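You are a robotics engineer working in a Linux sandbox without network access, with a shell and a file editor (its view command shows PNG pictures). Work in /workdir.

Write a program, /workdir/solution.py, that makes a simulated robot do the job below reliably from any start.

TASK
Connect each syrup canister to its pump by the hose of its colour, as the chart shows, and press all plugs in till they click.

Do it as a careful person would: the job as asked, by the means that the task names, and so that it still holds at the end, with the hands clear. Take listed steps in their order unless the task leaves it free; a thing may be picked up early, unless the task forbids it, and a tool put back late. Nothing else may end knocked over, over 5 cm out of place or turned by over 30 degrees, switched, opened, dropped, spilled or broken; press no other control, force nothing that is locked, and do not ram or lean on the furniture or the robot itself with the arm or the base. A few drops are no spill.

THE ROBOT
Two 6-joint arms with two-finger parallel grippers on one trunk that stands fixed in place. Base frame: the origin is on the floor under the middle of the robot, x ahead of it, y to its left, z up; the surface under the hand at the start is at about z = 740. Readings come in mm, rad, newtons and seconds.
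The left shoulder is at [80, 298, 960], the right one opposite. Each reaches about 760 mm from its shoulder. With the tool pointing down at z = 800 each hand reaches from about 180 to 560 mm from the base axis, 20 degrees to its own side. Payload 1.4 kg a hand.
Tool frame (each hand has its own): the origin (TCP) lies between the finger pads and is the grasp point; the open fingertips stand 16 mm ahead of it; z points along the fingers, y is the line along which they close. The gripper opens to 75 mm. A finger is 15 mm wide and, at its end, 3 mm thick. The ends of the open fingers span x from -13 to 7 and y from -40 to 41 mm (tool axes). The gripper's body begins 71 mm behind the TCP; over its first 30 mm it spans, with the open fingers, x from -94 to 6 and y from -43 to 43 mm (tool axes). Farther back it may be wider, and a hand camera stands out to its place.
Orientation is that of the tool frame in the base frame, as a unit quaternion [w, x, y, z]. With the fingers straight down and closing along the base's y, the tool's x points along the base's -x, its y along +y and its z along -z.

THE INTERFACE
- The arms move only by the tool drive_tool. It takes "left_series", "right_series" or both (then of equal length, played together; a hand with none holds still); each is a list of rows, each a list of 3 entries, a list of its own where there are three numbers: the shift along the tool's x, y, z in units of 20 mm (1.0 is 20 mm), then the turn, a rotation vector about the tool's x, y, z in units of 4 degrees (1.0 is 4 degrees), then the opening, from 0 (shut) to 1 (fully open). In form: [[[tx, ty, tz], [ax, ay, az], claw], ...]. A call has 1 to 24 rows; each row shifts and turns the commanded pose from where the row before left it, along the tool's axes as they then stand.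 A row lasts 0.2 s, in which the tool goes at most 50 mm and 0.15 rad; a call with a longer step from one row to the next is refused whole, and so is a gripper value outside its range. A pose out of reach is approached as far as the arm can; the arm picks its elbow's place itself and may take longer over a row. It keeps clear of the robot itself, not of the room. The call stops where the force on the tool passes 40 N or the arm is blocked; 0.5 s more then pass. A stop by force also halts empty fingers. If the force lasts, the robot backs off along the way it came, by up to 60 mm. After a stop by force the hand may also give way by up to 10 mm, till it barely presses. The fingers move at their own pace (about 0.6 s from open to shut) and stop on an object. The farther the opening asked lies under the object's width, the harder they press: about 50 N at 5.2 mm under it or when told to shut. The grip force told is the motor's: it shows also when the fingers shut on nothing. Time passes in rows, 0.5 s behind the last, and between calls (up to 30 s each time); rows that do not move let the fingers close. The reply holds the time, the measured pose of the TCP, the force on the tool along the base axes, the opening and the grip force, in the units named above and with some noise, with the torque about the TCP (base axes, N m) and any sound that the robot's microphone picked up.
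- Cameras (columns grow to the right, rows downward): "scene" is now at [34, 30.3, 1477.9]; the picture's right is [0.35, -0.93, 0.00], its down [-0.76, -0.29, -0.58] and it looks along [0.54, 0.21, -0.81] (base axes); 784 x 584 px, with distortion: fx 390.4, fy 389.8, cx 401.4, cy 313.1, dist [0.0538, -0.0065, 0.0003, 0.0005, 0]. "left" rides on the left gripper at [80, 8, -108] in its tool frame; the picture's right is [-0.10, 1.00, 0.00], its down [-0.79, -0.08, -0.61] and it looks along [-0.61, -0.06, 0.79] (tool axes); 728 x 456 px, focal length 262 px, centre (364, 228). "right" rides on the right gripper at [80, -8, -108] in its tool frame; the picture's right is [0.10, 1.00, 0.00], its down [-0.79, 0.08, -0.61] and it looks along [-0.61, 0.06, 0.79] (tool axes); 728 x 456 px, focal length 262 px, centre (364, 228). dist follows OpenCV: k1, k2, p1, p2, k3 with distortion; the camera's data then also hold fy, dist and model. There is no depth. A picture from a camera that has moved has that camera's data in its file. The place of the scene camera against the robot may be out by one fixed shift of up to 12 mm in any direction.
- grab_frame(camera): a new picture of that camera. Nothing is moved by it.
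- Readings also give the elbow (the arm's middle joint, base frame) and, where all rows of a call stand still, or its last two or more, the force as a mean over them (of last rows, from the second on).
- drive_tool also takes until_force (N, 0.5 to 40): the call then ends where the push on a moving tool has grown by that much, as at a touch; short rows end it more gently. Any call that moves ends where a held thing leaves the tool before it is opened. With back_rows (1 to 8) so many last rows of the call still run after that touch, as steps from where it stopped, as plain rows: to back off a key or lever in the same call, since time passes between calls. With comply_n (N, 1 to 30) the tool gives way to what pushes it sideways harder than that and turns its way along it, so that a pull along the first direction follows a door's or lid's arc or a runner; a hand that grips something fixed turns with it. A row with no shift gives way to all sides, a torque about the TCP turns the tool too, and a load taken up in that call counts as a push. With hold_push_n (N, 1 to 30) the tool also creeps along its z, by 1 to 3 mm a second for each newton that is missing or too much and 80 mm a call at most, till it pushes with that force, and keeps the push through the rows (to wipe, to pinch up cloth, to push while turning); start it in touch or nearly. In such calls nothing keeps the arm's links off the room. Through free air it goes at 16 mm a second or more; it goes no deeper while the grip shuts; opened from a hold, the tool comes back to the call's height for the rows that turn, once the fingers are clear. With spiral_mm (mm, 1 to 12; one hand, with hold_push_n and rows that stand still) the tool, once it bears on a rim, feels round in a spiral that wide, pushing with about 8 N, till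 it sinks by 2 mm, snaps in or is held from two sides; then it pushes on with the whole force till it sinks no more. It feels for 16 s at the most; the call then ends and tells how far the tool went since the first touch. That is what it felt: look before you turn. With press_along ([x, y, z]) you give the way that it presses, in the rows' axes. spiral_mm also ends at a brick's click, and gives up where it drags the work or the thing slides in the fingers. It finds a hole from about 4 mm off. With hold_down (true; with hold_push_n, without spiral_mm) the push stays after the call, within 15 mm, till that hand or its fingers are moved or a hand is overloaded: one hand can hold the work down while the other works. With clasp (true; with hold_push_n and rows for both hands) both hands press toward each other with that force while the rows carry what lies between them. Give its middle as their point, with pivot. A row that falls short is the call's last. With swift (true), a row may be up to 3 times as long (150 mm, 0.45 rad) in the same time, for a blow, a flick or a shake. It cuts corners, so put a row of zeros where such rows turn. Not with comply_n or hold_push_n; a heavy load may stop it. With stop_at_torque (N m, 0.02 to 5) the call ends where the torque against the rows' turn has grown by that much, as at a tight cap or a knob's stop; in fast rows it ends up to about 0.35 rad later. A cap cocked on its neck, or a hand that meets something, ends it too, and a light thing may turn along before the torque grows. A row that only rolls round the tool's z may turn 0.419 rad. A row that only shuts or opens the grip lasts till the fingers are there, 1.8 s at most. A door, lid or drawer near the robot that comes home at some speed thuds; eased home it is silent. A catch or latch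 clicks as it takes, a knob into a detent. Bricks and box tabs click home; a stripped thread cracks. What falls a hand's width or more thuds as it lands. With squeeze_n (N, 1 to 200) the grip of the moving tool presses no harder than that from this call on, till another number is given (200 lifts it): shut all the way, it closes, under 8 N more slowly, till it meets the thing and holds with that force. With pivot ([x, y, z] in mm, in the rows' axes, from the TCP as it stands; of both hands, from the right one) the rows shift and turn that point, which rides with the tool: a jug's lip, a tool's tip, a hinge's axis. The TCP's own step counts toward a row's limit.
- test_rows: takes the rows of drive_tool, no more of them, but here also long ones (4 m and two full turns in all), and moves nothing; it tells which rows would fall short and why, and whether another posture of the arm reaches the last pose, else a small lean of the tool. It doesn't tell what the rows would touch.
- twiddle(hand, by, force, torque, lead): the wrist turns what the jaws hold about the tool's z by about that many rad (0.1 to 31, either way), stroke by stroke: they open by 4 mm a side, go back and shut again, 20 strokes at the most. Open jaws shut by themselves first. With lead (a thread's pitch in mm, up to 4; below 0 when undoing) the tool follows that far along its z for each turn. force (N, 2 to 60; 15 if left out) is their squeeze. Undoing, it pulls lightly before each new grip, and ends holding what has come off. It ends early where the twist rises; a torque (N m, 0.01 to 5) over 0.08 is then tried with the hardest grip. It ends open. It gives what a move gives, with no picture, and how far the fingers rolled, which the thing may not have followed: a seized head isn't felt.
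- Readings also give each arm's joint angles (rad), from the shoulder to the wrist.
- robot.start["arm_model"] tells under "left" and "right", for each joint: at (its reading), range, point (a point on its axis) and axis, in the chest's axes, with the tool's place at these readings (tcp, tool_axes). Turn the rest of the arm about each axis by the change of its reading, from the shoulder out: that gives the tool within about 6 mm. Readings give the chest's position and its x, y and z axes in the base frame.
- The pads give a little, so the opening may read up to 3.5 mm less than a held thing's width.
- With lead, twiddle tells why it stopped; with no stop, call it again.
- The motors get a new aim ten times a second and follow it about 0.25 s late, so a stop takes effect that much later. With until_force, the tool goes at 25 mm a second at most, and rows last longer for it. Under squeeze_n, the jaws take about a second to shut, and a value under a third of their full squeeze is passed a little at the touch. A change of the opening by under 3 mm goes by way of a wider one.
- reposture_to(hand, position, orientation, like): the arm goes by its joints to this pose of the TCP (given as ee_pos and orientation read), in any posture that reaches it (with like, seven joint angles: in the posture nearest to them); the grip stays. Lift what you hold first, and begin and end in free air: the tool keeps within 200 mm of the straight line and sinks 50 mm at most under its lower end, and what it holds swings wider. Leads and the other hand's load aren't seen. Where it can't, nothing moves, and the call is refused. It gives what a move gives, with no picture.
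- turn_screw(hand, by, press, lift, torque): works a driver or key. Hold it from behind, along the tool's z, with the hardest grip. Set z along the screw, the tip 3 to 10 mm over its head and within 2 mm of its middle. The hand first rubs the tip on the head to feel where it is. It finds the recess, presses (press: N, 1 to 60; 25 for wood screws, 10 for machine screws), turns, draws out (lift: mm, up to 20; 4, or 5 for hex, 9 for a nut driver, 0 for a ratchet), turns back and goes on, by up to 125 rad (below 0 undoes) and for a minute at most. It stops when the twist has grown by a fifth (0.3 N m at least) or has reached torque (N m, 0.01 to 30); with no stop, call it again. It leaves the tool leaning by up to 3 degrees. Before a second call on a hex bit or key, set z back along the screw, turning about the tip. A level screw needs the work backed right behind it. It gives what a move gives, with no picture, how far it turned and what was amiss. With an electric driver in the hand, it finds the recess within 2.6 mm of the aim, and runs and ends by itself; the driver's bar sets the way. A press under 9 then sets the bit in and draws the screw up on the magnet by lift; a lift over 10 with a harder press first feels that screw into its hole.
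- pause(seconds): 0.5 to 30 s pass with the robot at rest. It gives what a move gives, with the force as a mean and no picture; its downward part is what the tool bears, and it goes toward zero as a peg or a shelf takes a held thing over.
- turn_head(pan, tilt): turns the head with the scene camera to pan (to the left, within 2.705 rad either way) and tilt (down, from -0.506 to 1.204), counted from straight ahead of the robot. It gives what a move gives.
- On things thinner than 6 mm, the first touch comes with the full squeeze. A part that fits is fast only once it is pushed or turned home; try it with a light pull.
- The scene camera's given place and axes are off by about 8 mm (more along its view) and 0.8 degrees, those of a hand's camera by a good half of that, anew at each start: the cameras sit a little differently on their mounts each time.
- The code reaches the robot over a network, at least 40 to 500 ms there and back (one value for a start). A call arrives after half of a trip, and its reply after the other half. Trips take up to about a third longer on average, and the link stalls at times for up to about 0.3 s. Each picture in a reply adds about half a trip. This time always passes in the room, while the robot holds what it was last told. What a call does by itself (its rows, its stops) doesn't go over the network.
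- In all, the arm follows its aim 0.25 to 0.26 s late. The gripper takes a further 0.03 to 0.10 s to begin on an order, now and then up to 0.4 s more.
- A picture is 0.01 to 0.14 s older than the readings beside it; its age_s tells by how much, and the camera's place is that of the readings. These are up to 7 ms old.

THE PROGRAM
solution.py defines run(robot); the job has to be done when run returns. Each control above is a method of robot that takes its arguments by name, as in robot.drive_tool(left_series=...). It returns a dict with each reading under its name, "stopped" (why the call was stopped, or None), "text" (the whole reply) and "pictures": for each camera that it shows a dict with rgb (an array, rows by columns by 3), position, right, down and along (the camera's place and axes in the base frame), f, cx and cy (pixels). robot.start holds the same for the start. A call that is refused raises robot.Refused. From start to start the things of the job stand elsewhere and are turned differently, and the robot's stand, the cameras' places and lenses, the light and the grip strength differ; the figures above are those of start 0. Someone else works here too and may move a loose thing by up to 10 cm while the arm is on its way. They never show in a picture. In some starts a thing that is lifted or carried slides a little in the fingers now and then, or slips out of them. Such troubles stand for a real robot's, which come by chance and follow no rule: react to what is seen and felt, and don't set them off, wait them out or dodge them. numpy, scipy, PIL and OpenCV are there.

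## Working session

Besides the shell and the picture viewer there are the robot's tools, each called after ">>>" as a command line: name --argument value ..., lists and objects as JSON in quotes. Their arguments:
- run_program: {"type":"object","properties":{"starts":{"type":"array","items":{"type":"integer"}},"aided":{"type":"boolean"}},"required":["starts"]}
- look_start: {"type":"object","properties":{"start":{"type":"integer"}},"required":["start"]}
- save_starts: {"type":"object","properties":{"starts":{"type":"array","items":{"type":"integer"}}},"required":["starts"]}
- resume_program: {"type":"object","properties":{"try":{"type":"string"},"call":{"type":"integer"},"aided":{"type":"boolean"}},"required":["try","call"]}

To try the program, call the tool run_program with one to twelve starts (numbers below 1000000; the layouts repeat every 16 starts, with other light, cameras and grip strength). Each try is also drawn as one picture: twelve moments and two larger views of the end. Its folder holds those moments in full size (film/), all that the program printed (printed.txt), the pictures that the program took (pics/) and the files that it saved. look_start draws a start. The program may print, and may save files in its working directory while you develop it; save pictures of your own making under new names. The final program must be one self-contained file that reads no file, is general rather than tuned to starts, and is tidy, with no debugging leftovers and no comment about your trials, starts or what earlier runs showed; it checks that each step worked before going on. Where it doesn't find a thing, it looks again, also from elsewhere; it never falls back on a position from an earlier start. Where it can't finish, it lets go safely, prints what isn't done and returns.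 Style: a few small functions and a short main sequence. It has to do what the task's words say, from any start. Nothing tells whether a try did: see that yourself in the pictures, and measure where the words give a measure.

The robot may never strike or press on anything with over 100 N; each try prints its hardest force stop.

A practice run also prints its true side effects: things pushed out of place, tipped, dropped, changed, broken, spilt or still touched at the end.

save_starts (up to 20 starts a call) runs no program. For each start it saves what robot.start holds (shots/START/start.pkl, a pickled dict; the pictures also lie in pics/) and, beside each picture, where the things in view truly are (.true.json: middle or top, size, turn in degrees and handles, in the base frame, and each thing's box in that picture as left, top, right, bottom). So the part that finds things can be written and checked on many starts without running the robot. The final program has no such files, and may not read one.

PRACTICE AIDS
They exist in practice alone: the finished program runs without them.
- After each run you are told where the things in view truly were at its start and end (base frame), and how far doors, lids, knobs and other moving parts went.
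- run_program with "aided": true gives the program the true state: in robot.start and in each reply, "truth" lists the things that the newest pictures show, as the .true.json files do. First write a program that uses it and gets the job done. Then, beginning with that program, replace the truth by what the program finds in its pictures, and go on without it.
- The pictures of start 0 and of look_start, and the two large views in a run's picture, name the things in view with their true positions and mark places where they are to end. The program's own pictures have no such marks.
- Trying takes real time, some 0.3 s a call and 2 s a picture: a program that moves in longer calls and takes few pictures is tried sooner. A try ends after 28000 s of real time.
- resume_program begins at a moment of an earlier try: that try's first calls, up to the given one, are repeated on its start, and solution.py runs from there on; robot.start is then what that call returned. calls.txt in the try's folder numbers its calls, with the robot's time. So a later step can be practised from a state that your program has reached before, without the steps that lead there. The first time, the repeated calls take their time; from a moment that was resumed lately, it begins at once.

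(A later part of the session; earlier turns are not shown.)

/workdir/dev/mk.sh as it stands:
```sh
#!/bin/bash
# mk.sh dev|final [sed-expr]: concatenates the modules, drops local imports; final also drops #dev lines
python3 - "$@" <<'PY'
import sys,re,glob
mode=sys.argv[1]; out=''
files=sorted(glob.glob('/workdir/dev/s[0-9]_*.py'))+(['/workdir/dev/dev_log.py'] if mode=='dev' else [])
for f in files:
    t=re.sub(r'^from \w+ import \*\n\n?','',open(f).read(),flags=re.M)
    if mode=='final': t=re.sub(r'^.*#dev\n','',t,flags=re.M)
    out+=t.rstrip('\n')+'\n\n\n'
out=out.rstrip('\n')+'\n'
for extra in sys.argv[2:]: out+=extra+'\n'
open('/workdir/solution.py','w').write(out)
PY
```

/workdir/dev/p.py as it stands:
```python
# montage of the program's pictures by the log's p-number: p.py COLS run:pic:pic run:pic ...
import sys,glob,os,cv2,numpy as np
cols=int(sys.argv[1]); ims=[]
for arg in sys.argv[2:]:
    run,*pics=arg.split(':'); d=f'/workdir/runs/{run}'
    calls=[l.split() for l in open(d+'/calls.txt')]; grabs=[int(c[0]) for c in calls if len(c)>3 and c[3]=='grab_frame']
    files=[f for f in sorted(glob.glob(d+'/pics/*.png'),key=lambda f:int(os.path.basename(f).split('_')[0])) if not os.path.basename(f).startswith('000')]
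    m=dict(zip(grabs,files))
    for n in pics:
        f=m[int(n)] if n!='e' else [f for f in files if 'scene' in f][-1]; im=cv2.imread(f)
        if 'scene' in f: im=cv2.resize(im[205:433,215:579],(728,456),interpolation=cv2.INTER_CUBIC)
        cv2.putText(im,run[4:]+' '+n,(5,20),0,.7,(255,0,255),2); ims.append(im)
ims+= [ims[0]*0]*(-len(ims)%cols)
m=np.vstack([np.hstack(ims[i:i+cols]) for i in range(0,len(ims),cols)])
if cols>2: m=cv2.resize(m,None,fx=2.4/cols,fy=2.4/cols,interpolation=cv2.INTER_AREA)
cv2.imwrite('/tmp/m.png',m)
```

View /workdir/runs/033_start34/film.png

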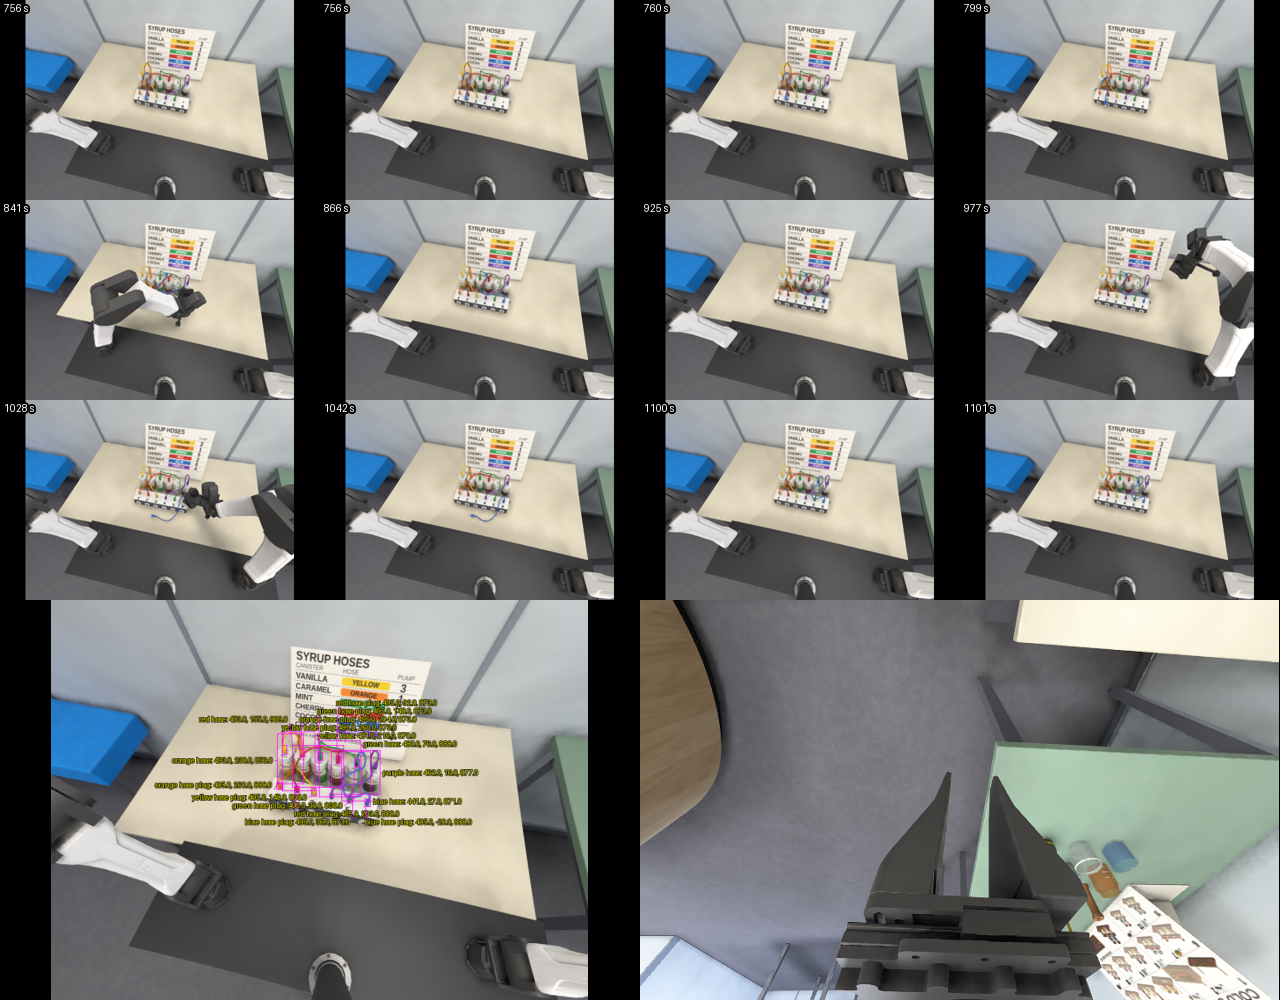

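```bash
cd /workdir/dev; mkdir -p bak8; cp s[0-9]_*.py bak8/; cat s1_geometry.py s5_arm.py
```

```text
"""Connects six syrup canisters to their pumps with the coloured hoses that the chart names.

Lengths are in mm and angles in rad. Poses are 4 x 4 matrices in the base frame.
"""
import functools
import itertools
from collections import Counter, namedtuple

import cv2
import numpy as np
from scipy.optimize import least_squares, linear_sum_assignment
from scipy.spatial.transform import Rotation

SIDES = ("left", "right")
UP = np.array([0.0, 0.0, 1.0])

# The doser, in its own frame: the origin lies on its top amid the pump sockets, x away from the robot.
ROW = 56.0 * (2.5 - np.arange(6))
MARKS = np.array([[x, y, z] for x, z in ((0, 0), (90.8, 63.7), (-50, -33.7)) for y in ROW])
MARK_NORMALS = np.array([UP] * 12 + [[-1, 0, 0]] * 6)
DOSER_HEIGHT = 60.0
NOMINAL_TABLE = 740.0

# A plug, along its axis from its middle.
PLUG_BACK, GRIP_BACK, GRIP_FRONT, PIN_TIP = -21.5, -14.5, 7.5, 20.5
GRIP_RADIUS, PIN_RADIUS, HOSE_RADIUS = 6.2, 2.8, 2.5
PIN_LENGTH, HOSE_LENGTH = PIN_TIP - GRIP_FRONT, 350.0

STIFFNESS = np.array([80.0, 80, 80, 10, 10, 10])  # of the joints, in N m per rad


class Trouble(Exception):
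    """A step did not work."""


# ---------------------------------------------------------------- geometry

def unit(v):
    return np.asarray(v, float) / np.linalg.norm(v)


def turn(vector):
    return cv2.Rodrigues(np.asarray(vector, float))[0]


def turn_vector(R):
    return Rotation.from_matrix(R).as_rotvec()


def heading(angle):
    return np.array([np.cos(angle), np.sin(angle), 0.0])


def pose(R, p):
    T = np.eye(4)
    T[:3, :3], T[:3, 3] = R, p
    return T


def pose_from_axes(axes, p):
    return pose(Rotation.from_matrix(np.column_stack(axes)).as_matrix(), p)


def frame(z, x, p):
    """The pose at p with its z axis along z and its x axis as near to x as can be."""
    z = unit(z)
    x = unit(x - z * np.dot(x, z))
    return pose(np.column_stack([x, np.cross(z, x), z]), p)


def shifted(T, by):
    return pose(T[:3, :3], T[:3, 3] + by)


def invert(T):
    return pose(T[:3, :3].T, -T[:3, :3].T @ T[:3, 3])


def apply(T, points):
    return np.asarray(points, float) @ T[:3, :3].T + T[:3, 3]


def gap(A, B):
    """The distance and the angle between two poses."""
    cosine = (np.trace(A[:3, :3].T @ B[:3, :3]) - 1) / 2
    return np.linalg.norm(A[:3, 3] - B[:3, 3]), np.arccos(np.clip(cosine, -1, 1))


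class Linkage:
    """The kinematics of one arm."""

    def __init__(self, start, side):
        model, joints = start["arm_model"][side], [0, 1, 3, 4, 5, 6]
        chest = np.array(start["chest position"])
        self.q0 = np.array(model["at"])[joints]
        self.low, self.high = np.array(model["range"])[joints].T
        self.points = np.array(model["point"])[joints] + chest
        self.axes = np.array([unit(a) for a in np.array(model["axis"])[joints]])
        self.tool0 = pose_from_axes(model["tool_axes"], model["tcp"] + chest)
        T, P, A = self.chain(np.array([0, 0, 1, 1, 1, 0]) * np.pi / 2)
        self.sign = A[0, 2].round()
        self.base = np.array([P[0, 0], P[0, 1], P[1, 2]])
        self.shoulder, self.upper = P[1, 0] - P[0, 0], P[2, 2] - P[1, 2]
        self.fore, self.link = (P[3] - P[2])[[0, 2]], P[3, 2] - P[4, 2]
        self.wrist = apply(invert(T), [P[5, 0], P[5, 1], P[4, 2]])

    def chain(self, q):
        """The tool's pose, a point on each joint's axis, and these axes."""
        R, p, points, axes = np.eye(3), np.zeros(3), [], []
        for point, axis, angle in zip(self.points, self.axes, q - self.q0):
            points.append(R @ point + p)
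            axes.append(R @ axis)
            R = R @ turn(axis * angle)
            p = points[-1] - R @ point
        return pose(R, p) @ self.tool0, np.array(points), np.array(axes)

    def tool(self, q):
        return self.chain(q)[0]

    def jacobian(self, q, point):
        """How a point in the tool's frame moves with each joint."""
        T, P, A = self.chain(q)
        return np.cross(A, apply(T, point) - P).T

    def solve(self, T):
        """The joint angles of a tool pose, elbow up, or None if it is too far."""
        W = apply(T, self.wrist) - self.base
        azimuth = np.arctan2(W[1], W[0])
        R = turn(-azimuth * UP) @ T[:3, :3]
        lean, pitch = np.arcsin(np.clip(R[1, 2], -1, 1)), np.arctan2(-R[0, 2], -R[2, 2])
        x = (turn([0, pitch, 0]) @ turn([lean, 0, 0])).T @ R[:, 0]
        out = np.hypot(W[0], W[1]) - self.shoulder + self.link * np.sin(pitch)
        rise, fore = W[2] + self.link * np.cos(pitch), np.hypot(*self.fore)
        cosine = (out ** 2 + rise ** 2 - self.upper ** 2 - fore ** 2) / (2 * self.upper * fore)
        if abs(cosine) > 1:
            return None
        bend = np.arccos(cosine)
        q2 = np.arctan2(out, rise) - np.arctan2(fore * np.sin(bend), self.upper + fore * np.cos(bend))
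        q3 = bend + np.arctan2(self.fore[1], self.fore[0])
        return np.array([self.sign * azimuth, q2, q3, pitch + np.pi - q2 - q3,
                         np.pi / 2 - self.sign * lean, -self.sign * np.arctan2(-x[1], -x[0])])

    def key(self, q):
        """A posture as the TCP's place, the sum of the three pitch joints and the last two angles."""
        return np.r_[self.tool(q)[:3, 3], q[1:4].sum(), q[4:]]

    def key_for(self, T):
        """The key that comes nearest to a tool pose, even if that is out of reach."""
        wrist = apply(T, self.wrist)
        q = self.solve(shifted(T, self.base + 300 * unit((wrist - self.base) * [1, 1, 0]) - wrist))
        return np.r_[T[:3, 3], q[1:4].sum(), np.clip(q[4:], self.low[4:] + 0.15, self.high[4:] - 0.15)]

    def reach(self, q, key):
        """The posture of a key, sought from q on, or None. The wrist pitches only as far as it can, and a place that
        is too far is drawn in."""
        q, point = np.r_[q[:4], key[4:]], key[:3]
        for _ in range(20):
            pitch = key[3] - q[1] - q[2]
            q[3] = np.clip(pitch, self.low[3] + 0.05, self.high[3] - 0.05)
            T, P, A = self.chain(q)
            if q[2] < 0.62:
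                point = point - 10 * unit((point - self.base) * [1, 1, 0])
            elif np.linalg.norm(point - T[:3, 3]) < 1:
                return q
            J = np.cross(A, T[:3, 3] - P).T
            step = np.linalg.lstsq(J[:, :3] - np.outer(J[:, 3], [0, 1, 1]) * (q[3] == pitch), point - T[:3, 3], rcond=None)[0]
            q[:3] += step / max(1, abs(step).max() / 0.3)
            q[2] = max(q[2], 0.6)
        return None

    def margin(self, q):
        """How far the joints stay from their limits and from a straight elbow."""
        return -1.0 if q is None else min((q - self.low).min(), (self.high - q).min(), q[2] - 0.5)

    def give(self, q, held, force):
        """How far the soft joints yield when a held plug presses along its pin. Beyond 9 N it also pushes ahead, which
        relieves the wrist."""
        push = (self.tool(q) @ held)[:3, :3] @ [max(0, force - 9), 0, force]
        return self.jacobian(q, apply(held, PIN_TIP * UP)).T @ push / 1000 / STIFFNESS

    def weight(self, q):
        """A rough figure for the torque of the arm's weight on each joint, in N m."""
        T, P, A = self.chain(q)
        wrist = apply(T, self.wrist)
        centres = np.array([(P[1] + P[2]) / 2, (P[2] + P[3]) / 2, (P[3] + wrist) / 2, wrist, apply(T, [-38, 0, -90])])
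        carried = np.triu(np.ones((6, 6)))[:, 1:] * [1.2, 0.9, 0.45, 0.4, 0.8]
        moment = carried @ centres - carried.sum(1)[:, None] * P
        return (np.cross(moment, -0.00981 * UP) * A).sum(1)
from s4_planning import *

# ---------------------------------------------------------------- moving an arm

class Arm:
    """One arm. Postures are true joint angles; aims and readings are those that its motors know."""

    def __init__(self, robot, side, room):
        self.robot, self.side, self.room = robot, side, room
        self.linkage, self.calibration = room.linkage[side], room.calibration
        self.play, self.heard, self.claw = 0.0, "", 75.0
        self.note(robot.start)
        self.aim = self.reading

    def note(self, reply):
        self.reply, self.opening = reply, reply[self.side + "_opening"]
        R = Rotation.from_quat(np.roll(reply[self.side + "_orientation"], -1)).as_matrix()
        self.reading = self.linkage.solve(pose(R, reply[self.side + "_ee_pos"]))
        heard = "".join(line for line in reply["text"].splitlines() if line.startswith("heard"))
        self.heard += heard
        if "pop" in heard:
            self.room.unsure.update(list(self.room.seated)[-1:])

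    def error(self, q):
        return self.calibration.joint_error(self.side, q, self.play)

    @property
    def q(self):
        return self.reading + self.error(self.reading)

    @property
    def tool(self):
        return self.linkage.tool(self.q)

    def solve(self, tool):
        q = self.linkage.solve(tool)
        if self.linkage.margin(q) < -0.05:
            raise Trouble(f"the {self.side} arm cannot reach that pose")
        return q

    def drive(self, aims, pace=40.0):
        """Leads the motors through aims, with rows of at most pace mm."""
        aims = np.array([self.aim, *aims])
        steps = np.array([gap(self.linkage.tool(a), self.linkage.tool(b)) + (abs(a - b).max(),) for a, b in zip(aims, aims[1:])])
        effort = np.cumsum(np.r_[0, (steps / [pace, 0.125, 0.18]).max(1) + 1e-6])
        ticks = np.linspace(0, effort[-1], int(effort[-1]) + 2)
        aims = np.column_stack([np.interp(ticks, effort, column) for column in aims.T])
        for first in range(0, len(aims) - 1, 24):
            self.send(aims[first:first + 25])

    def send(self, aims):
        poses = [self.linkage.tool(q) for q in aims]
        moves = [invert(A) @ B for A, B in zip(poses, poses[1:])]
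        rows = [[list(D[:3, 3] / 20), list(np.degrees(turn_vector(D[:3, :3])) / 4), self.claw / 75] for D in moves]
        try:
            self.note(self.robot.drive_tool(**{self.side + "_series": rows}))
        except self.robot.Refused as refusal:
            raise Trouble(f"a move of the {self.side} arm was refused: {refusal}")
        swing = [d for d in aims[-1, 0] - aims[:, 0] if abs(d) > 0.004]
        self.aim, self.play = aims[-1], -np.radians(0.1) * np.sign(swing[-1]) if swing else self.play
        amiss = [line for line in self.reply["text"].splitlines() if "out of reach" in line or "leant on" in line]
        if self.reply["stopped"] or amiss:
            self.give_up(f"the {self.side} arm was stopped: {self.reply['stopped'] or amiss[0]}")

    def give_up(self, reason):
        """Makes the pose that the arm has got to its commanded one, shuns it from now on, and reports the trouble."""
        self.aim, reply = self.reading, self.reply
        self.room.shunned[self.side].append(self.q)
        try:
            self.note(self.robot.reposture_to(hand=self.side, position=reply[self.side + "_ee_pos"],
                                              orientation=reply[self.side + "_orientation"], like=reply[self.side + "_joint angles"]))
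        except self.robot.Refused:
            pass
        raise Trouble(reason)

    def follow(self, path, pace=40.0):
        """Moves through postures in free air."""
        if path is None:
            raise Trouble(f"the {self.side} arm finds no free way")
        self.drive([q - self.error(q) for q in path], pace)
        miss, twist = gap(self.tool, self.linkage.tool(path[-1]))
        if miss > 22 or twist > 0.15:
            log('SHORT', self.reading, self.aim, self.reply[self.side + '_ft_force'], self.reply[self.side + '_joint angles'])  #dev
            self.give_up(f"the {self.side} arm fell {miss:.0f} mm short")

    def travel(self, q, claw):
        """Goes to a posture. The fingers narrow first, for the robot keeps clear of itself by the opening that it has."""
        self.grip(min(claw, self.claw))
        self.claw = claw
        self.follow(self.room.route(self.side, self.q, q, min(claw, 50)))

    def shift(self, *steps, pace=15.0):
        """Moves the hand by one shift after the other, turning it only where the wrist's range demands that."""
        path, key = [self.q], self.linkage.key(self.q)
        for step in steps:
            for part in np.linspace(0, 1, int(np.linalg.norm(step) / 20) + 2)[1:]:
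                q = self.linkage.reach(path[-1], key + np.r_[part * step, 0, 0, 0])
                path += [q] if self.linkage.margin(q) > 0 else []
            key[:3] += step
        self.follow(path, pace)

    def settle(self, q, point):
        """Works against the joints' friction till a point of the tool is where it would be in the posture q."""
        for _ in range(4):
            if np.linalg.norm(self.linkage.jacobian(q, point) @ (q - self.q)) > 0.9:
                self.drive([self.aim + np.clip(q - self.q, -0.03, 0.03)])

    def grip(self, claw):
        if claw != self.claw:
            self.claw = claw
            self.drive([self.aim])

    def squeeze(self, force):
        self.note(self.robot.drive_tool(**{self.side + "_series": 3 * [[[0, 0, 0], [0, 0, 0], 0]]}, squeeze_n=force))

    def look(self):
        shot = Shot(self.side, self.robot.grab_frame(camera=self.side)["pictures"][self.side], self.play)
        self.calibration.place(shot)
        return shot

    def way_back(self, tool):
        """The shift that draws the hand back along its fingers, from under the hoses, as far as there is room."""
        shifts = [-length * tool[:3, 2] for length in (80, 50, 25)]
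        return next((s for s in shifts if self.room.strain(self.side, self.linkage.solve(shifted(tool, s)), 26) < np.inf), 15 * UP)

    def back_off(self):
        self.grip(max(self.claw, 26))
        self.shift(self.way_back(self.tool), 35 * UP)

    def park(self):
        """Lets go, and takes the hand back, up and aside, out of the scene camera's view."""
        out = 1 if self.side == "left" else -1
        q = self.solve(frame(-UP, [0, -out, 0], [110, 560 * out, 1010]))
        for move in 4 * [self.back_off, lambda: self.travel(q, self.claw)]:
            try:
                if abs(q - self.q).max() > 0.1:
                    move()
            except Trouble as trouble:
                print(trouble)
```

```bash
cd /workdir/dev; cat s2_calibration.py; cat dev_log.py
```

```text
from s1_geometry import *

# ---------------------------------------------------------------- cameras and their calibration

class Shot:
    """A picture without distortion. Its camera truly stands at T, and is read to stand at read."""

    def __init__(self, camera, picture, play=0.0):
        self.camera, self.play = camera, play
        self.rgb, self.f = np.ascontiguousarray(picture["rgb"]), picture["f"]
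        self.centre = np.array([picture["cx"], picture["cy"]])
        if "dist" in picture:
            K = np.array([[self.f, 0, self.centre[0]], [0, self.f, self.centre[1]], [0, 0, 1]])
            lens = K * [1, picture["fy"] / self.f, 1]
            self.rgb = cv2.undistort(self.rgb, lens, np.array(picture["dist"], float), None, K)
        self.read = pose_from_axes([picture[k] for k in ("right", "down", "along")], picture["position"])
        self.T = self.read
        self.marks, self.pixels = [], np.zeros((0, 2))
        self.colours = None

    def project(self, points, T=None):
        Q = apply(invert(self.T if T is None else T), points)
        return Q[..., :2] / np.maximum(Q[..., 2:], 1) * self.f + self.centre

    def rays(self, pixels):
        """The lines of sight, scaled to a depth of 1 mm."""
        flat = (np.asarray(pixels) - self.centre) / self.f
        return flat @ self.T[:3, :2].T + self.T[:3, 2]

    def depth_at(self, pixels, z):
        """The depth at which the lines of sight come down to the height z."""
        return (self.T[2, 3] - z) / np.maximum(-self.rays(pixels)[..., 2], 1e-6)

    def on_plane(self, pixels, z):
        return self.T[:3, 3] + self.rays(pixels) * self.depth_at(pixels, z)[..., None]

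    def sample(self, points):
        """The picture's colours at a grid of points."""
        return cv2.remap(self.rgb, self.project(points).astype(np.float32), None, cv2.INTER_LINEAR)

    def inside(self, pixels, border=4):
        return np.all((pixels > border) & (pixels < np.array(self.rgb.shape[1::-1]) - border), axis=-1)

    def sensitivity(self, points, T):
        """How the pixels of points change as the camera at T shifts and turns about the base axes."""
        arms = points - T[:3, 3]
        Q = arms @ T[:3, :3]
        rows = (T[:3, :2].T - (Q[:, :2] / Q[:, 2:])[:, :, None] * T[:3, 2]) * (self.f / Q[:, 2])[:, None, None]
        return np.concatenate([-rows, np.cross(rows, arms[:, None])], axis=2)


def nudged(T, twist):
    return pose(turn(twist[3:]) @ T[:3, :3], T[:3, 3] + twist[:3])


def dark_spots(rgb):
    """The middles of small dark patches on a light ground."""
    grey = cv2.GaussianBlur(rgb.astype(np.float32).mean(2), (0, 0), 0.6)
    ground = cv2.morphologyEx(grey, cv2.MORPH_CLOSE, cv2.getStructuringElement(cv2.MORPH_ELLIPSE, (27, 27)))
    dark = 1 - grey / np.maximum(ground, 1)
    count, labels, stats, _ = cv2.connectedComponentsWithStats(((dark > 0.35) & (ground > 70)).astype(np.uint8))
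    spots = [[-1e4, -1e4]]
    for i, (x, y, w, h, area) in enumerate(stats):
        if 3 <= area <= 600 and area >= 0.5 * w * h and max(w, h) <= 34 and min(x, y) >= 3:
            window = np.s_[y - 2:y + h + 2, x - 2:x + w + 2]
            patch = cv2.dilate((labels[window] == i).astype(np.uint8), np.ones((3, 3)))
            m = cv2.moments(np.clip(dark[window] - 0.15, 0, 1) * patch)
            spots.append([x - 2 + m["m10"] / m["m00"], y - 2 + m["m01"] / m["m00"]])
    return np.array(spots)


def distances(a, b):
    return np.linalg.norm(a[:, None] - b[None], axis=-1)


def find_doser(shot):
    """The doser's rough pose from its two rows of sockets in a scene picture."""
    spots = dark_spots(shot.rgb)
    places = shot.on_plane(spots, NOMINAL_TABLE + DOSER_HEIGHT)
    best, found = 6.5, None
    for a, b in zip(*np.nonzero(abs(distances(places, places) - 56) < 4)):
        along = places[a] - places[b]
        R = turn(np.arctan2(-along[0], along[1]) * UP)
        for mark in MARKS[:5] if along[1] > 40 else []:
            T = pose(R, places[a] - R @ mark)
            score = np.exp(-(distances(shot.project(apply(T, MARKS[:12])), spots).min(1) / 3) ** 2).sum()
            if score > best:
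                best, found = score, T
    if found is None:
        raise Trouble("the doser is not seen")
    return found


def fingertip_pixels(shots, expected):
    """Where the tips of the open fingers show; they are dark in all pictures of their hand."""
    brightest = np.sort([s.rgb.mean(2) for s in shots], axis=0)[-2].astype(np.float32)
    tips = []
    for u, v in expected.astype(int):
        window = cv2.resize(brightest[v - 30:v + 30, u - 30:u + 30], None, fx=4, fy=4)
        dark = window < (np.percentile(window, 5) + np.percentile(window, 80)) / 2
        _, labels, stats, _ = cv2.connectedComponentsWithStats(dark.astype(np.uint8))
        rows, columns = np.nonzero(labels == 1 + stats[1:, 4].argmax())
        top = rows < rows.min() + 10
        tips.append(np.array([columns[top].mean() - 1.5, rows[top].mean() - 1.5]) / 4 + [u - 30, v - 30])
    return np.array(tips)


class Calibration:
    """Fits the doser's pose, the errors of the joints and those of the camera mounts to all pictures."""

    MOUNT = {"scene": slice(4, 10), "left": slice(10, 16), "right": slice(28, 34)}
    OFFSET = {"left": slice(16, 22), "right": slice(34, 40)}
    SAG = {"left": slice(22, 28), "right": slice(40, 46)}
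    SHAKE = np.diag([0.3] * 3 + [0.001] * 3) ** 2
    PIXEL = 0.2
    FINGERTIPS = np.array([[5.0, -39.0, 15.0], [5.0, 39.0, 15.0]])

    def __init__(self, start):
        self.linkage = {s: Linkage(start, s) for s in SIDES}
        self.mount = {s: invert(self.linkage[s].tool0) @ Shot(s, start["pictures"][s]).read for s in SIDES}
        arm = np.r_[np.zeros(12), np.radians([0, 0.04, 0.14, 0.25, 0.5, 0])]
        arm_spread = np.r_[3, 3, 7, [0.008] * 3, [0.03] * 6, np.radians([0.01, 0.04, 0.08, 0.2, 0.4, 0.3])]
        self.prior = np.r_[1e3, 0, NOMINAL_TABLE + DOSER_HEIGHT, np.zeros(7), arm, arm]
        self.spread = np.r_[25, 25, 5, 0.05, 10, 10, 15, [0.014] * 3, arm_spread, arm_spread]
        self.x, self.covariance = self.prior.copy(), np.diag(self.spread ** 2)
        self.shots, self.fingertips, self.covered = [], {}, []

    def begin(self, doser):
        self.x[:4] = self.prior[:4] = np.r_[doser[:3, 3], turn_vector(doser[:3, :3])[2]]

    @property
    def doser(self):
        return pose(turn(self.x[3] * UP), self.x[:3])

    @property
    def table(self):
        return self.x[2] - DOSER_HEIGHT

    def joint_error(self, side, q, play=0.0):
        """What the joints truly have more than they read."""
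        weight = self.linkage[side].weight(q)
        slack = np.radians([0, 0, 0, 0.09, 0.13, 0]) * np.tanh(weight / 0.1) + np.r_[play, np.zeros(5)]
        return self.x[self.OFFSET[side]] + self.x[self.SAG[side]] * weight + slack

    def mounted(self, camera, T):
        error = self.x[self.MOUNT[camera]]
        return T @ pose(turn(error[3:]), error[:3])

    def camera(self, name, read, play=0.0):
        """A camera's true pose, and how it moves against the doser with each fitted figure."""
        G = np.zeros((6, len(self.x)))
        if name == "scene":
            T = self.mounted(name, read)
        else:
            linkage = self.linkage[name]
            q = linkage.solve(read @ invert(self.mount[name]))
            tool, P, A = linkage.chain(q + self.joint_error(name, q, play))
            T = self.mounted(name, tool @ self.mount[name])
            G[:, self.OFFSET[name]] = np.vstack([np.cross(A, T[:3, 3] - P).T, A.T])
            G[:, self.SAG[name]] = G[:, self.OFFSET[name]] * linkage.weight(q)
        G[:, self.MOUNT[name]] = np.kron(np.eye(2), T[:3, :3])
        G[:3, :3], G[:, 3] = -np.eye(3), -np.r_[np.cross(UP, T[:3, 3] - self.x[:3]), UP]
        return T, G

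    def facing(self, T):
        """The uncovered marks that a camera at T faces."""
        sight = T[:3, 3] - apply(self.doser, MARKS)
        length = np.linalg.norm(sight, axis=1)
        steep = (sight * (MARK_NORMALS @ self.doser[:3, :3].T)).sum(1) > 0.17 * length
        return np.setdiff1d(np.nonzero(steep & (sight @ T[:3, 2] < -0.45 * length))[0], self.covered)

    def match(self, shot):
        """Tells which dark spot is which mark: each likely pair is grown by the next likeliest, and the best set wins."""
        T, G = self.camera(shot.camera, shot.read, shot.play)
        marks, spots = self.facing(T), dark_spots(shot.rgb)
        points, prior = apply(self.doser, MARKS[marks]), G @ self.covariance @ G.T + 4 * self.SHAKE

        def surprise(twist, C):
            J = shot.sensitivity(points, nudged(T, twist))
            miss = spots[None] - shot.project(points, nudged(T, twist))[:, None]
            S = J @ C @ J.transpose(0, 2, 1) + 0.25 * np.eye(2)
            return np.einsum("msi,mij,msj->ms", miss, np.linalg.inv(S), miss), np.log(np.linalg.det(S))[:, None], J, miss

        def grow(pair):
            mine, theirs, twist, score = [], [], np.zeros(6), 0.0
            far, loose, J, miss = first
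            while not mine or (far[pair] + loose[pair[0], 0] < 12 and pair[0] not in mine and pair[1] not in theirs):
                score += 12 - far[pair] - loose[pair[0], 0]
                mine, theirs = mine + [pair[0]], theirs + [pair[1]]
                H = J[mine].reshape(-1, 6)
                C = np.linalg.inv(np.linalg.inv(prior) + H.T @ H / 0.25)
                twist = C @ H.T @ (miss[mine, theirs].ravel() + H @ twist) / 0.25
                far, loose, J, miss = surprise(twist, C)
                far[mine], far[:, theirs] = np.inf, np.inf
                pair = np.unravel_index((far + loose).argmin(), far.shape)
            return score, mine, theirs

        if len(marks):
            first = surprise(np.zeros(6), prior)
            seeds = sorted(map(tuple, np.argwhere(first[0] < 16)), key=lambda pair: first[0][pair])[:80]
            _, mine, theirs = max(map(grow, seeds), default=(0, [], []))
            shot.marks, shot.pixels = marks[mine], spots[theirs]

    def misfit(self, shot, T):
        """The covariance, the sensitivity and the residuals of a picture's marks; stray marks weigh less."""
        points = apply(self.doser, MARKS[shot.marks])
        J, e = shot.sensitivity(points, T).reshape(-1, 6), (shot.pixels - shot.project(points, T)).ravel()
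        stray = e - J @ np.linalg.solve(J.T @ J + np.diag([1e-3] * 3 + [20] * 3), J.T @ e)
        return J @ self.SHAKE @ J.T + np.diag(self.PIXEL ** 2 + stray ** 2), J, e

    def refit(self, rounds=3):
        for _ in range(rounds):
            H = np.diag(self.spread ** -2)
            g = H @ (self.prior - self.x)
            for shot in self.shots:
                T, G = self.camera(shot.camera, shot.read, shot.play)
                S, J, e = self.misfit(shot, T)
                W = np.linalg.solve(S, J @ G).T
                H, g = H + W @ J @ G, g + W @ e
            for side, (shot, pixels) in self.fingertips.items():
                T, part = self.mounted(side, self.mount[side]), self.MOUNT[side]
                J = shot.sensitivity(self.FINGERTIPS, T).reshape(-1, 6) @ np.kron(np.eye(2), T[:3, :3]) / 0.5
                H[part, part] += J.T @ J
                g[part] += J.T @ (pixels - shot.project(self.FINGERTIPS, T)).ravel() / 0.5
            self.covariance = np.linalg.inv(H)
            self.x += self.covariance @ g

    def place(self, shot):
        """Sets a picture's true pose and gives the shift that its own marks add to the model."""
        T, _ = self.camera(shot.camera, shot.read, shot.play)
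        shot.T = T
        if len(shot.marks):
            S, J, e = self.misfit(shot, T)
            shot.T = nudged(T, self.SHAKE @ J.T @ np.linalg.solve(S, e))
        shot.correction = shot.T @ invert(T)

    def learn(self, shot):
        """Adds a picture. A camera's first one must show both ends of the row, so that no socket is mistaken."""
        self.match(shot)
        known = any(s.camera == shot.camera for s in self.shots)
        good = len(shot.marks) >= 3 if known else len(shot.marks) >= 8 and {0, 5} <= {m % 6 for m in shot.marks}
        if good:
            self.shots.append(shot)
            self.refit(2)
        elif not known:
            shot.marks = []
        self.place(shot)
        return good

    def learn_fingertips(self, side, shots):
        expected = shots[0].project(self.FINGERTIPS, self.mount[side])
        self.fingertips[side] = shots[0], fingertip_pixels(shots, expected)
        self.refit()
import pickle, time
np.set_printoptions(precision=2, suppress=True, linewidth=220)
MOST_STEPS = 28
SPY, NOTES = [], []
def fmt(a):
    if isinstance(a, Plug): return 'Plug(%s yaw %.0f dip %.0f q %.2f)' % (a.centre.round(1), np.degrees(np.arctan2(a.pin[1], a.pin[0])), -np.degrees(np.arcsin(a.pin[2])), a.quality)
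    if isinstance(a, Plan):
        if a.goal is None: return 'None'
        d = a.goal.place[:3, 0 if a.seats else 2]
        return 'Plan(%s %s a%.0f cost %.1f g %.1f open %.0f roll %.0f s %.1f goal %s dir %.0f)' % ('direct' if a.seats else 'STAGE', a.side, np.degrees(a.angle), a.cost, a.grasp.cost, a.grasp.opening, np.degrees(np.arcsin(a.grasp.place[2, 1])), a.goal.cost, a.goal.place[:2, 3].round(), np.degrees(np.arctan2(d[1], d[0])))
    if isinstance(a, list): return '[' + ', '.join(map(fmt, a)) + ']'
    return str(a)
def log(*args, shot=None, **keep):
    spy = SPY[-1] if SPY else None
    print('%5.0f c%d p%d' % ((spy.clock, spy.calls, spy.pic) if spy else (0, 0, 0)), *map(fmt, args))
    if spy and (shot is not None or keep):
        if shot is not None: keep.update(T=shot.T, read=shot.read, camera=shot.camera, play=shot.play)
        if 'plug' in keep: keep['plug'] = tuple(keep['plug'])
        NOTES.append(dict(keep, tag=args[0], pic=spy.pic, colour=spy.colour, truth=spy.truth)); pickle.dump(NOTES, open('notes.pkl', 'wb'))
class Spy:
    def __init__(self, robot):
        self.robot, self.start, self.Refused = robot, robot.start, robot.Refused
        self.clock = self.calls = self.pic = 0; self.colour = ''; self.truth = None; SPY.append(self)
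    def __getattr__(self, name):
        def call(**kw):
            r = getattr(self.robot, name)(**kw); self.calls += 1; self.clock = r.get('clock', self.clock)
            odd = [l for l in r['text'].split('\n') if l and not l.startswith(('stops so far', 'left_', 'right_', 'chest', 'head pan', 'clock', 'left joints', 'right joints'))]
            if name == 'grab_frame':
                self.pic = self.calls; self.truth = r.get('truth')
                t = [(t['centre'], t['yaw'], t['tilt']) for t in self.truth or [] if t['name'] == self.colour + ' hose plug']
                if t: print('          truth', kw['camera'], t)
                odd = [l for l in odd if 'heard' in l]
            if odd or r.get('stopped'): print('          !!', name, r.get('stopped'), odd)
            return r
        return call
import builtins
def print(*a):
    with open('log.txt', 'a') as f: builtins.print(*a, file=f)
    if 'connected' in str(a[0]): builtins.print(*a)
```

```bash
cd /workdir/dev; ./mk.sh dev "MOST_STEPS=40"; python3 -c "import ast;ast.parse(open('../solution.py').read())"
```

```text
(no output)
```

>>> run_program --starts '[96,97,99,100,102,103]'

```text
start 96: the program ran to its end; ended at 929 s after 400 calls; force stops 0; side effects: none; picture: runs/034_start96/film.png
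truly, at the start (base frame, mm): yellow hose middle [405.0, 582.0, 743.0]; yellow hose plug middle [261.0, 550.0, 746.0], turned -93.0 degrees; yellow hose plug middle [546.0, 537.0, 746.0], turned -93.0 degrees; orange hose middle [529.0, -92.0, 745.0]; orange hose plug middle [384.0, -68.0, 747.0], turned -83.0 degrees; orange hose plug middle [666.0, -37.0, 746.0], turned -83.0 degrees; green hose middle [416.0, -13.0, 743.0]; green hose plug middle [269.0, 8.0, 746.0], turned -83.0 degrees; green hose plug middle [552.0, 44.0, 746.0], turned -83.0 degrees; red hose middle [393.0, 648.0, 743.0]; red hose plug middle [254.0, 599.0, 746.0], turned -86.0 degrees; red hose plug middle [538.0, 619.0, 746.0], turned -86.0 degrees; blue hose middle [400.0, 432.0, 743.0]; blue hose plug middle [273.0, 356.0, 746.0], turned -74.0 degrees; blue hose plug middle [548.0, 433.0, 746.0], turned -74.0 degrees; purple hose middle [441.0, -100.0, 743.0]
truly, at the end (base frame, mm): yellow hose middle [467.0, 323.0, 879.0]; yellow hose plug middle [405.0, 248.0, 808.0], turned -57.0 degrees; yellow hose plug middle [495.0, 360.0, 873.0], turned -139.0 degrees; orange hose middle [461.0, 296.0, 886.0]; orange hose plug middle [405.0, 360.0, 808.0], turned -80.0 degrees; orange hose plug middle [496.0, 304.0, 873.0], turned -10.0 degrees; green hose middle [472.0, 189.0, 887.0]; green hose plug middle [405.0, 136.0, 808.0], turned -51.0 degrees; green hose plug middle [495.0, 248.0, 873.0], turned 50.0 degrees; red hose middle [463.0, 230.0, 885.0]; red hose plug middle [405.0, 304.0, 808.0], turned -38.0 degrees; red hose plug middle [495.0, 192.0, 873.0], turned 171.0 degrees; blue hose middle [459.0, 147.0, 885.0]; blue hose plug middle [405.0, 80.0, 808.0], turned -53.0 degrees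; blue hose plug middle [496.0, 136.0, 873.0], turned -112.0 degrees; purple hose middle [447.0, 114.0, 876.0]
all six hoses are connected, and all plugs have clicked

start 97: the program ran to its end; ended at 875 s after 385 calls; force stops 0; side effects: none; picture: runs/034_start97/film.png
truly, at the start (base frame, mm): yellow hose middle [467.0, 487.0, 743.0]; yellow hose plug middle [344.0, 405.0, 746.0], turned -72.0 degrees; orange hose middle [370.0, -164.0, 745.0]; orange hose plug middle [227.0, -126.0, 746.0], turned -89.0 degrees; orange hose plug middle [512.0, -123.0, 747.0], turned -90.0 degrees; green hose middle [395.0, -17.0, 743.0]; green hose plug middle [254.0, 28.0, 746.0], turned -92.0 degrees; green hose plug middle [539.0, 16.0, 746.0], turned -92.0 degrees; red hose middle [414.0, 632.0, 743.0]; red hose plug middle [275.0, 581.0, 746.0], turned -85.0 degrees; red hose plug middle [559.0, 605.0, 746.0], turned -85.0 degrees; blue hose middle [373.0, 469.0, 745.0]; blue hose plug middle [235.0, 418.0, 746.0], turned -85.0 degrees; purple hose middle [457.0, -161.0, 743.0]; purple hose plug middle [316.0, -115.0, 746.0], turned -93.0 degrees; purple hose plug middle [601.0, -128.0, 746.0], turned -92.0 degrees
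truly, at the end (base frame, mm): yellow hose middle [454.0, 321.0, 878.0]; yellow hose plug middle [405.0, 248.0, 808.0], turned -53.0 degrees; yellow hose plug middle [495.0, 360.0, 873.0], turned 154.0 degrees; orange hose middle [459.0, 289.0, 869.0]; orange hose plug middle [405.0, 360.0, 808.0], turned -88.0 degrees; orange hose plug middle [495.0, 304.0, 873.0], turned -21.0 degrees; green hose middle [468.0, 159.0, 902.0]; green hose plug middle [405.0, 136.0, 808.0], turned -78.0 degrees; green hose plug middle [495.0, 248.0, 873.0], turned 15.0 degrees; red hose middle [460.0, 233.0, 887.0]; red hose plug middle [405.0, 304.0, 808.0], turned -37.0 degrees; red hose plug middle [495.0, 192.0, 874.0], turned 175.0 degrees; blue hose middle [491.0, 115.0, 885.0]; blue hose plug middle [405.0, 80.0, 808.0], turned -68.0 degrees; blue hose plug middle [495.0, 136.0, 873.0], turned -157.0 degrees; purple hose middle [433.0, 120.0, 891.0]
all six hoses are connected, and all plugs have clicked

start 99: the program ran to its end; ended at 800 s after 395 calls; force stops 0; side effects: none; picture: runs/034_start99/film.png
truly, at the start (base frame, mm): yellow hose middle [431.0, 612.0, 743.0]; yellow hose plug middle [291.0, 569.0, 746.0], turned -88.0 degrees; yellow hose plug middle [575.0, 578.0, 746.0], turned -88.0 degrees; orange hose middle [384.0, -161.0, 744.0]; orange hose plug middle [248.0, -105.0, 746.0], turned -97.0 degrees; orange hose plug middle [528.0, -136.0, 748.0], turned -94.0 degrees; green hose middle [355.0, 29.0, 743.0]; green hose plug middle [235.0, 116.0, 746.0], turned -110.0 degrees; green hose plug middle [502.0, 16.0, 746.0], turned -110.0 degrees; red hose middle [447.0, 695.0, 743.0]; red hose plug middle [299.0,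 686.0, 746.0], turned -102.0 degrees; red hose plug middle [578.0, 628.0, 746.0], turned -102.0 degrees; blue hose middle [377.0, 481.0, 743.0]; blue hose plug middle [248.0, 409.0, 746.0], turned -76.0 degrees; blue hose plug middle [525.0, 478.0, 746.0], turned -76.0 degrees; purple hose middle [437.0, -127.0, 745.0]
truly, at the end (base frame, mm): yellow hose middle [455.0, 372.0, 874.0]; yellow hose plug middle [405.0, 298.0, 808.0], turned -38.0 degrees; yellow hose plug middle [495.0, 410.0, 873.0], turned 173.0 degrees; orange hose middle [489.0, 397.0, 874.0]; orange hose plug middle [495.0, 354.0, 873.0], turned 4.0 degrees; orange hose plug middle [405.0, 410.0, 808.0], turned 102.0 degrees; green hose middle [475.0, 249.0, 887.0]; green hose plug middle [405.0, 186.0, 808.0], turned -66.0 degrees; green hose plug middle [495.0, 298.0, 873.0], turned 89.0 degrees; red hose middle [484.0, 301.0, 881.0]; red hose plug middle [405.0, 354.0, 808.0], turned -87.0 degrees; red hose plug middle [495.0, 242.0, 873.0], turned 156.0 degrees; blue hose middle [452.0, 204.0, 882.0]; blue hose plug middle [405.0, 130.0, 808.0], turned -68.0 degrees; blue hose plug middle [495.0, 186.0, 874.0], turned -85.0 degrees; purple hose middle [448.0, 165.0, 873.0]
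all six hoses are connected, and all plugs have clicked

start 100: the program ran to its end; ended at 944 s after 491 calls; force stops 0; side effects: none; picture: runs/034_start100/film.png
truly, at the start (base frame, mm): yellow hose middle [484.0, 476.0, 745.0]; yellow hose plug middle [357.0, 402.0, 747.0], turned -75.0 degrees; orange hose middle [450.0, -223.0, 743.0]; orange hose plug middle [302.0, -214.0, 746.0], turned -78.0 degrees; orange hose plug middle [581.0, -156.0, 746.0], turned -78.0 degrees; green hose middle [372.0, 31.0, 743.0]; green hose plug middle [261.0, 128.0, 746.0], turned -116.0 degrees; green hose plug middle [517.0, 3.0, 746.0], turned -116.0 degrees; red hose middle [389.0, 598.0, 743.0]; red hose plug middle [245.0, 564.0, 746.0], turned -92.0 degrees; blue hose middle [358.0, 478.0, 743.0]; blue hose plug middle [222.0, 421.0, 746.0], turned -83.0 degrees; purple hose middle [396.0, -116.0, 743.0]; purple hose plug middle [253.0, -78.0, 746.0], turned -89.0 degrees; purple hose plug middle [538.0, -76.0, 746.0], turned -89.0 degrees
truly, at the end (base frame, mm): yellow hose middle [457.0, 290.0, 902.0]; yellow hose plug middle [495.0, 360.0, 873.0], turned -164.0 degrees; yellow hose plug middle [405.0, 248.0, 808.0], turned 118.0 degrees; orange hose middle [464.0, 292.0, 872.0]; orange hose plug middle [405.0, 360.0, 808.0], turned -76.0 degrees; orange hose plug middle [495.0, 304.0, 873.0], turned -8.0 degrees; green hose middle [466.0, 164.0, 890.0]; green hose plug middle [405.0, 136.0, 808.0], turned -73.0 degrees; green hose plug middle [495.0, 248.0, 873.0], turned 9.0 degrees; red hose middle [458.0, 235.0, 887.0]; red hose plug middle [405.0, 304.0, 808.0], turned -48.0 degrees; red hose plug middle [495.0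, 192.0, 873.0], turned 175.0 degrees; blue hose middle [457.0, 152.0, 883.0]; blue hose plug middle [405.0, 80.0, 808.0], turned -67.0 degrees; blue hose plug middle [495.0, 136.0, 873.0], turned -96.0 degrees; purple hose middle [489.0, 144.0, 875.0]
all six hoses are connected, and all plugs have clicked

start 102: the program ran to its end; ended at 825 s after 416 calls; force stops 0; side effects: none; picture: runs/034_start102/film.png
truly, at the start (base frame, mm): yellow hose middle [494.0, 186.0, 745.0]; yellow hose plug middle [352.0, 146.0, 747.0], turned -88.0 degrees; yellow hose plug middle [636.0, 146.0, 746.0], turned -90.0 degrees; orange hose middle [443.0, -484.0, 743.0]; orange hose plug middle [295.0, -468.0, 746.0], turned -81.0 degrees; green hose middle [443.0, -267.0, 755.0]; green hose plug middle [283.0, -274.0, 747.0], turned -76.0 degrees; red hose middle [387.0, 332.0, 743.0]; red hose plug middle [241.0, 311.0, 746.0], turned -97.0 degrees; red hose plug middle [524.0, 276.0, 746.0], turned -97.0 degrees; blue hose middle [360.0, 157.0, 743.0]; blue hose plug middle [233.0, 81.0, 746.0], turned -75.0 degrees; blue hose plug middle [507.0, 157.0, 746.0], turned -74.0 degrees; purple hose middle [496.0, -417.0, 746.0]; purple hose plug middle [378.0, -325.0, 746.0], turned -112.0 degrees; purple hose plug middle [641.0, -434.0, 747.0], turned -112.0 degrees
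truly, at the end (base frame, mm): yellow hose middle [474.0, 18.0, 881.0]; yellow hose plug middle [405.0, -52.0, 808.0], turned -57.0 degrees; yellow hose plug middle [495.0, 60.0, 873.0], turned -161.0 degrees; orange hose middle [467.0, 20.0, 884.0]; orange hose plug middle [405.0, 60.0, 808.0], turned -67.0 degrees; orange hose plug middle [495.0, 4.0, 873.0], turned 136.0 degrees; green hose middle [440.0, -70.0, 873.0]; green hose plug middle [405.0, -164.0, 808.0], turned -79.0 degrees; green hose plug middle [495.0, -52.0, 873.0], turned 49.0 degrees; red hose middle [490.0, -33.0, 883.0]; red hose plug middle [406.0, 4.0, 808.0], turned -68.0 degrees; red hose plug middle [495.0, -108.0, 873.0], turned -160.0 degrees; blue hose middle [491.0, -185.0, 886.0]; blue hose plug middle [405.0, -220.0, 808.0], turned -77.0 degrees; blue hose plug middle [495.0, -163.0, 873.0], turned -148.0 degrees; purple hose middle [492.0, -161.0, 880.0]
all six hoses are connected, and all plugs have clicked

start 103: the program ran to its end; ended at 1016 s after 492 calls; force stops 1, the hardest at 40 N; side effects: none; picture: runs/034_start103/film.png
truly, at the start (base frame, mm): yellow hose middle [450.0, 579.0, 743.0]; yellow hose plug middle [306.0, 545.0, 746.0], turned -92.0 degrees; yellow hose plug middle [591.0, 535.0, 746.0], turned -92.0 degrees; orange hose middle [535.0, -207.0, 743.0]; orange hose plug middle [387.0, -213.0, 746.0], turned -72.0 degrees; orange hose plug middle [659.0, -127.0, 746.0], turned -72.0 degrees; green hose middle [538.0, -60.0, 745.0]; green hose plug middle [408.0, 10.0, 747.0], turned -103.0 degrees; green hose plug middle [685.0, -55.0, 746.0], turned -103.0 degrees; red hose middle [548.0, 659.0, 743.0]; red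 hose plug middle [401.0, 644.0, 746.0], turned -100.0 degrees; red hose plug middle [682.0, 597.0, 746.0], turned -100.0 degrees; blue hose middle [436.0, 468.0, 743.0]; blue hose plug middle [290.0, 443.0, 746.0], turned -96.0 degrees; blue hose plug middle [574.0, 415.0, 746.0], turned -96.0 degrees; purple hose middle [451.0, -35.0, 743.0]
truly, at the end (base frame, mm): yellow hose middle [538.0, 303.0, 887.0]; yellow hose plug middle [455.0, 248.0, 808.0], turned -67.0 degrees; yellow hose plug middle [545.0, 360.0, 873.0], turned -148.0 degrees; orange hose middle [510.0, 304.0, 879.0]; orange hose plug middle [455.0, 360.0, 808.0], turned -80.0 degrees; orange hose plug middle [545.0, 304.0, 873.0], turned 68.0 degrees; green hose middle [510.0, 182.0, 894.0]; green hose plug middle [455.0, 136.0, 808.0], turned -81.0 degrees; green hose plug middle [545.0, 248.0, 873.0], turned 47.0 degrees; red hose middle [540.0, 267.0, 886.0]; red hose plug middle [455.0, 304.0, 808.0], turned -92.0 degrees; red hose plug middle [545.0, 192.0, 873.0], turned -156.0 degrees; blue hose middle [540.0, 116.0, 886.0]; blue hose plug middle [455.0, 80.0, 808.0], turned -68.0 degrees; blue hose plug middle [545.0, 136.0, 873.0], turned -130.0 degrees; purple hose middle [494.0, 114.0, 879.0]
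all six hoses are connected, and all plugs have clicked
```

```bash
cd /workdir; python3 dev/ev.py 034 | grep -v "probes [1-4] F[0-9]* OK$" | cut -c1-260; python3 dev/p.py 3 034_start96:e 034_start97:e 034_start99:e 034_start100:e 034_start102:e 034_start103:e
```

```text
===== 034_start100
588s p304 yellow 2 [622 472 742 ] yaw 13 dip -3 q 0.81 STAGE left a-60 6.1 g 0.0  roll 0  dir -158 o11.8 
638s p325 yellow 2 [ 231 -119 746] yaw -137 dip 18 q 0.87 direct right a75 1.1 g 0.3 roll -24 dir -0 o12.4 h340 m0 out0.5 STRAIGHTEN [ 6.05 -2.52 5.23] probes 5 F19 OK
730s p372 yellow 6  AGAIN Plug([412.7 -26.3 757.8] yaw -106 dip 75 q 0.86) 0.015720834 [413 -26 756] yaw -99 dip 58 q 0.87 STAGE right a75 6.8 g 0.0  roll 0  dir -110 o11.9 
 -> all six hoses are connected, and all plugs have clicked
===== 034_start102
487s p245 orange 7 [ 324 -205 756] yaw -128 dip 55 q 0.86 direct left a60 4.1 g 1.6 roll 14 dir -22 o11.9 h268 m1 out0.0  -> the plug does not click
 -> the orange plug is laid down again
576s p287 orange 7 [289 -15 745] yaw 42 dip 5 q 0.84 direct left a75 2.5 g 0.0 roll 0 dir -22 o12.0 h302 m0 out0.0  -> !! drive_tool stopped in row 1 (left hand): the arm was blocked; the commanded pose is now the measured one ['heard: snap', 'stopped in row 1
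 -> all six hoses are connected, and all plugs have clicked
===== 034_start103
687s p339 orange 0 [ 384 -209  742] yaw -165 dip -1 q 0.86 STAGE right a105 6.0 g 0.0  roll 0  dir -89 o11.6 
815s p398 orange 7  -> no orange plug lies where one was expected
 UNPLUG orange 0 -152 Plan(direct left a55 cost 2.9 g 0.1 open 26 ro  -> !! drive_tool None ['heard: pop']
928s p448 orange 7  -> !! drive_tool stopped in row 1 (left hand): the force on the tool passed its limit at 40 N (the readings are from after the stop); the commanded pose is now the measured 
 -> the left arm was stopped: stopped in row 1 (left hand): the force on the tool passed its limit at 40 N (the readings are from after the stop); the commanded pose is now t
 -> all six hoses are connected, and all plugs have clicked
===== 034_start96
 -> the doser is not seen
581s p244 orange 7  -> the left hand cannot take the orange plug as it lies
 -> all six hoses are connected, and all plugs have clicked
===== 034_start97
 -> all six hoses are connected, and all plugs have clicked
===== 034_start99
 -> all six hoses are connected, and all plugs have clicked
```

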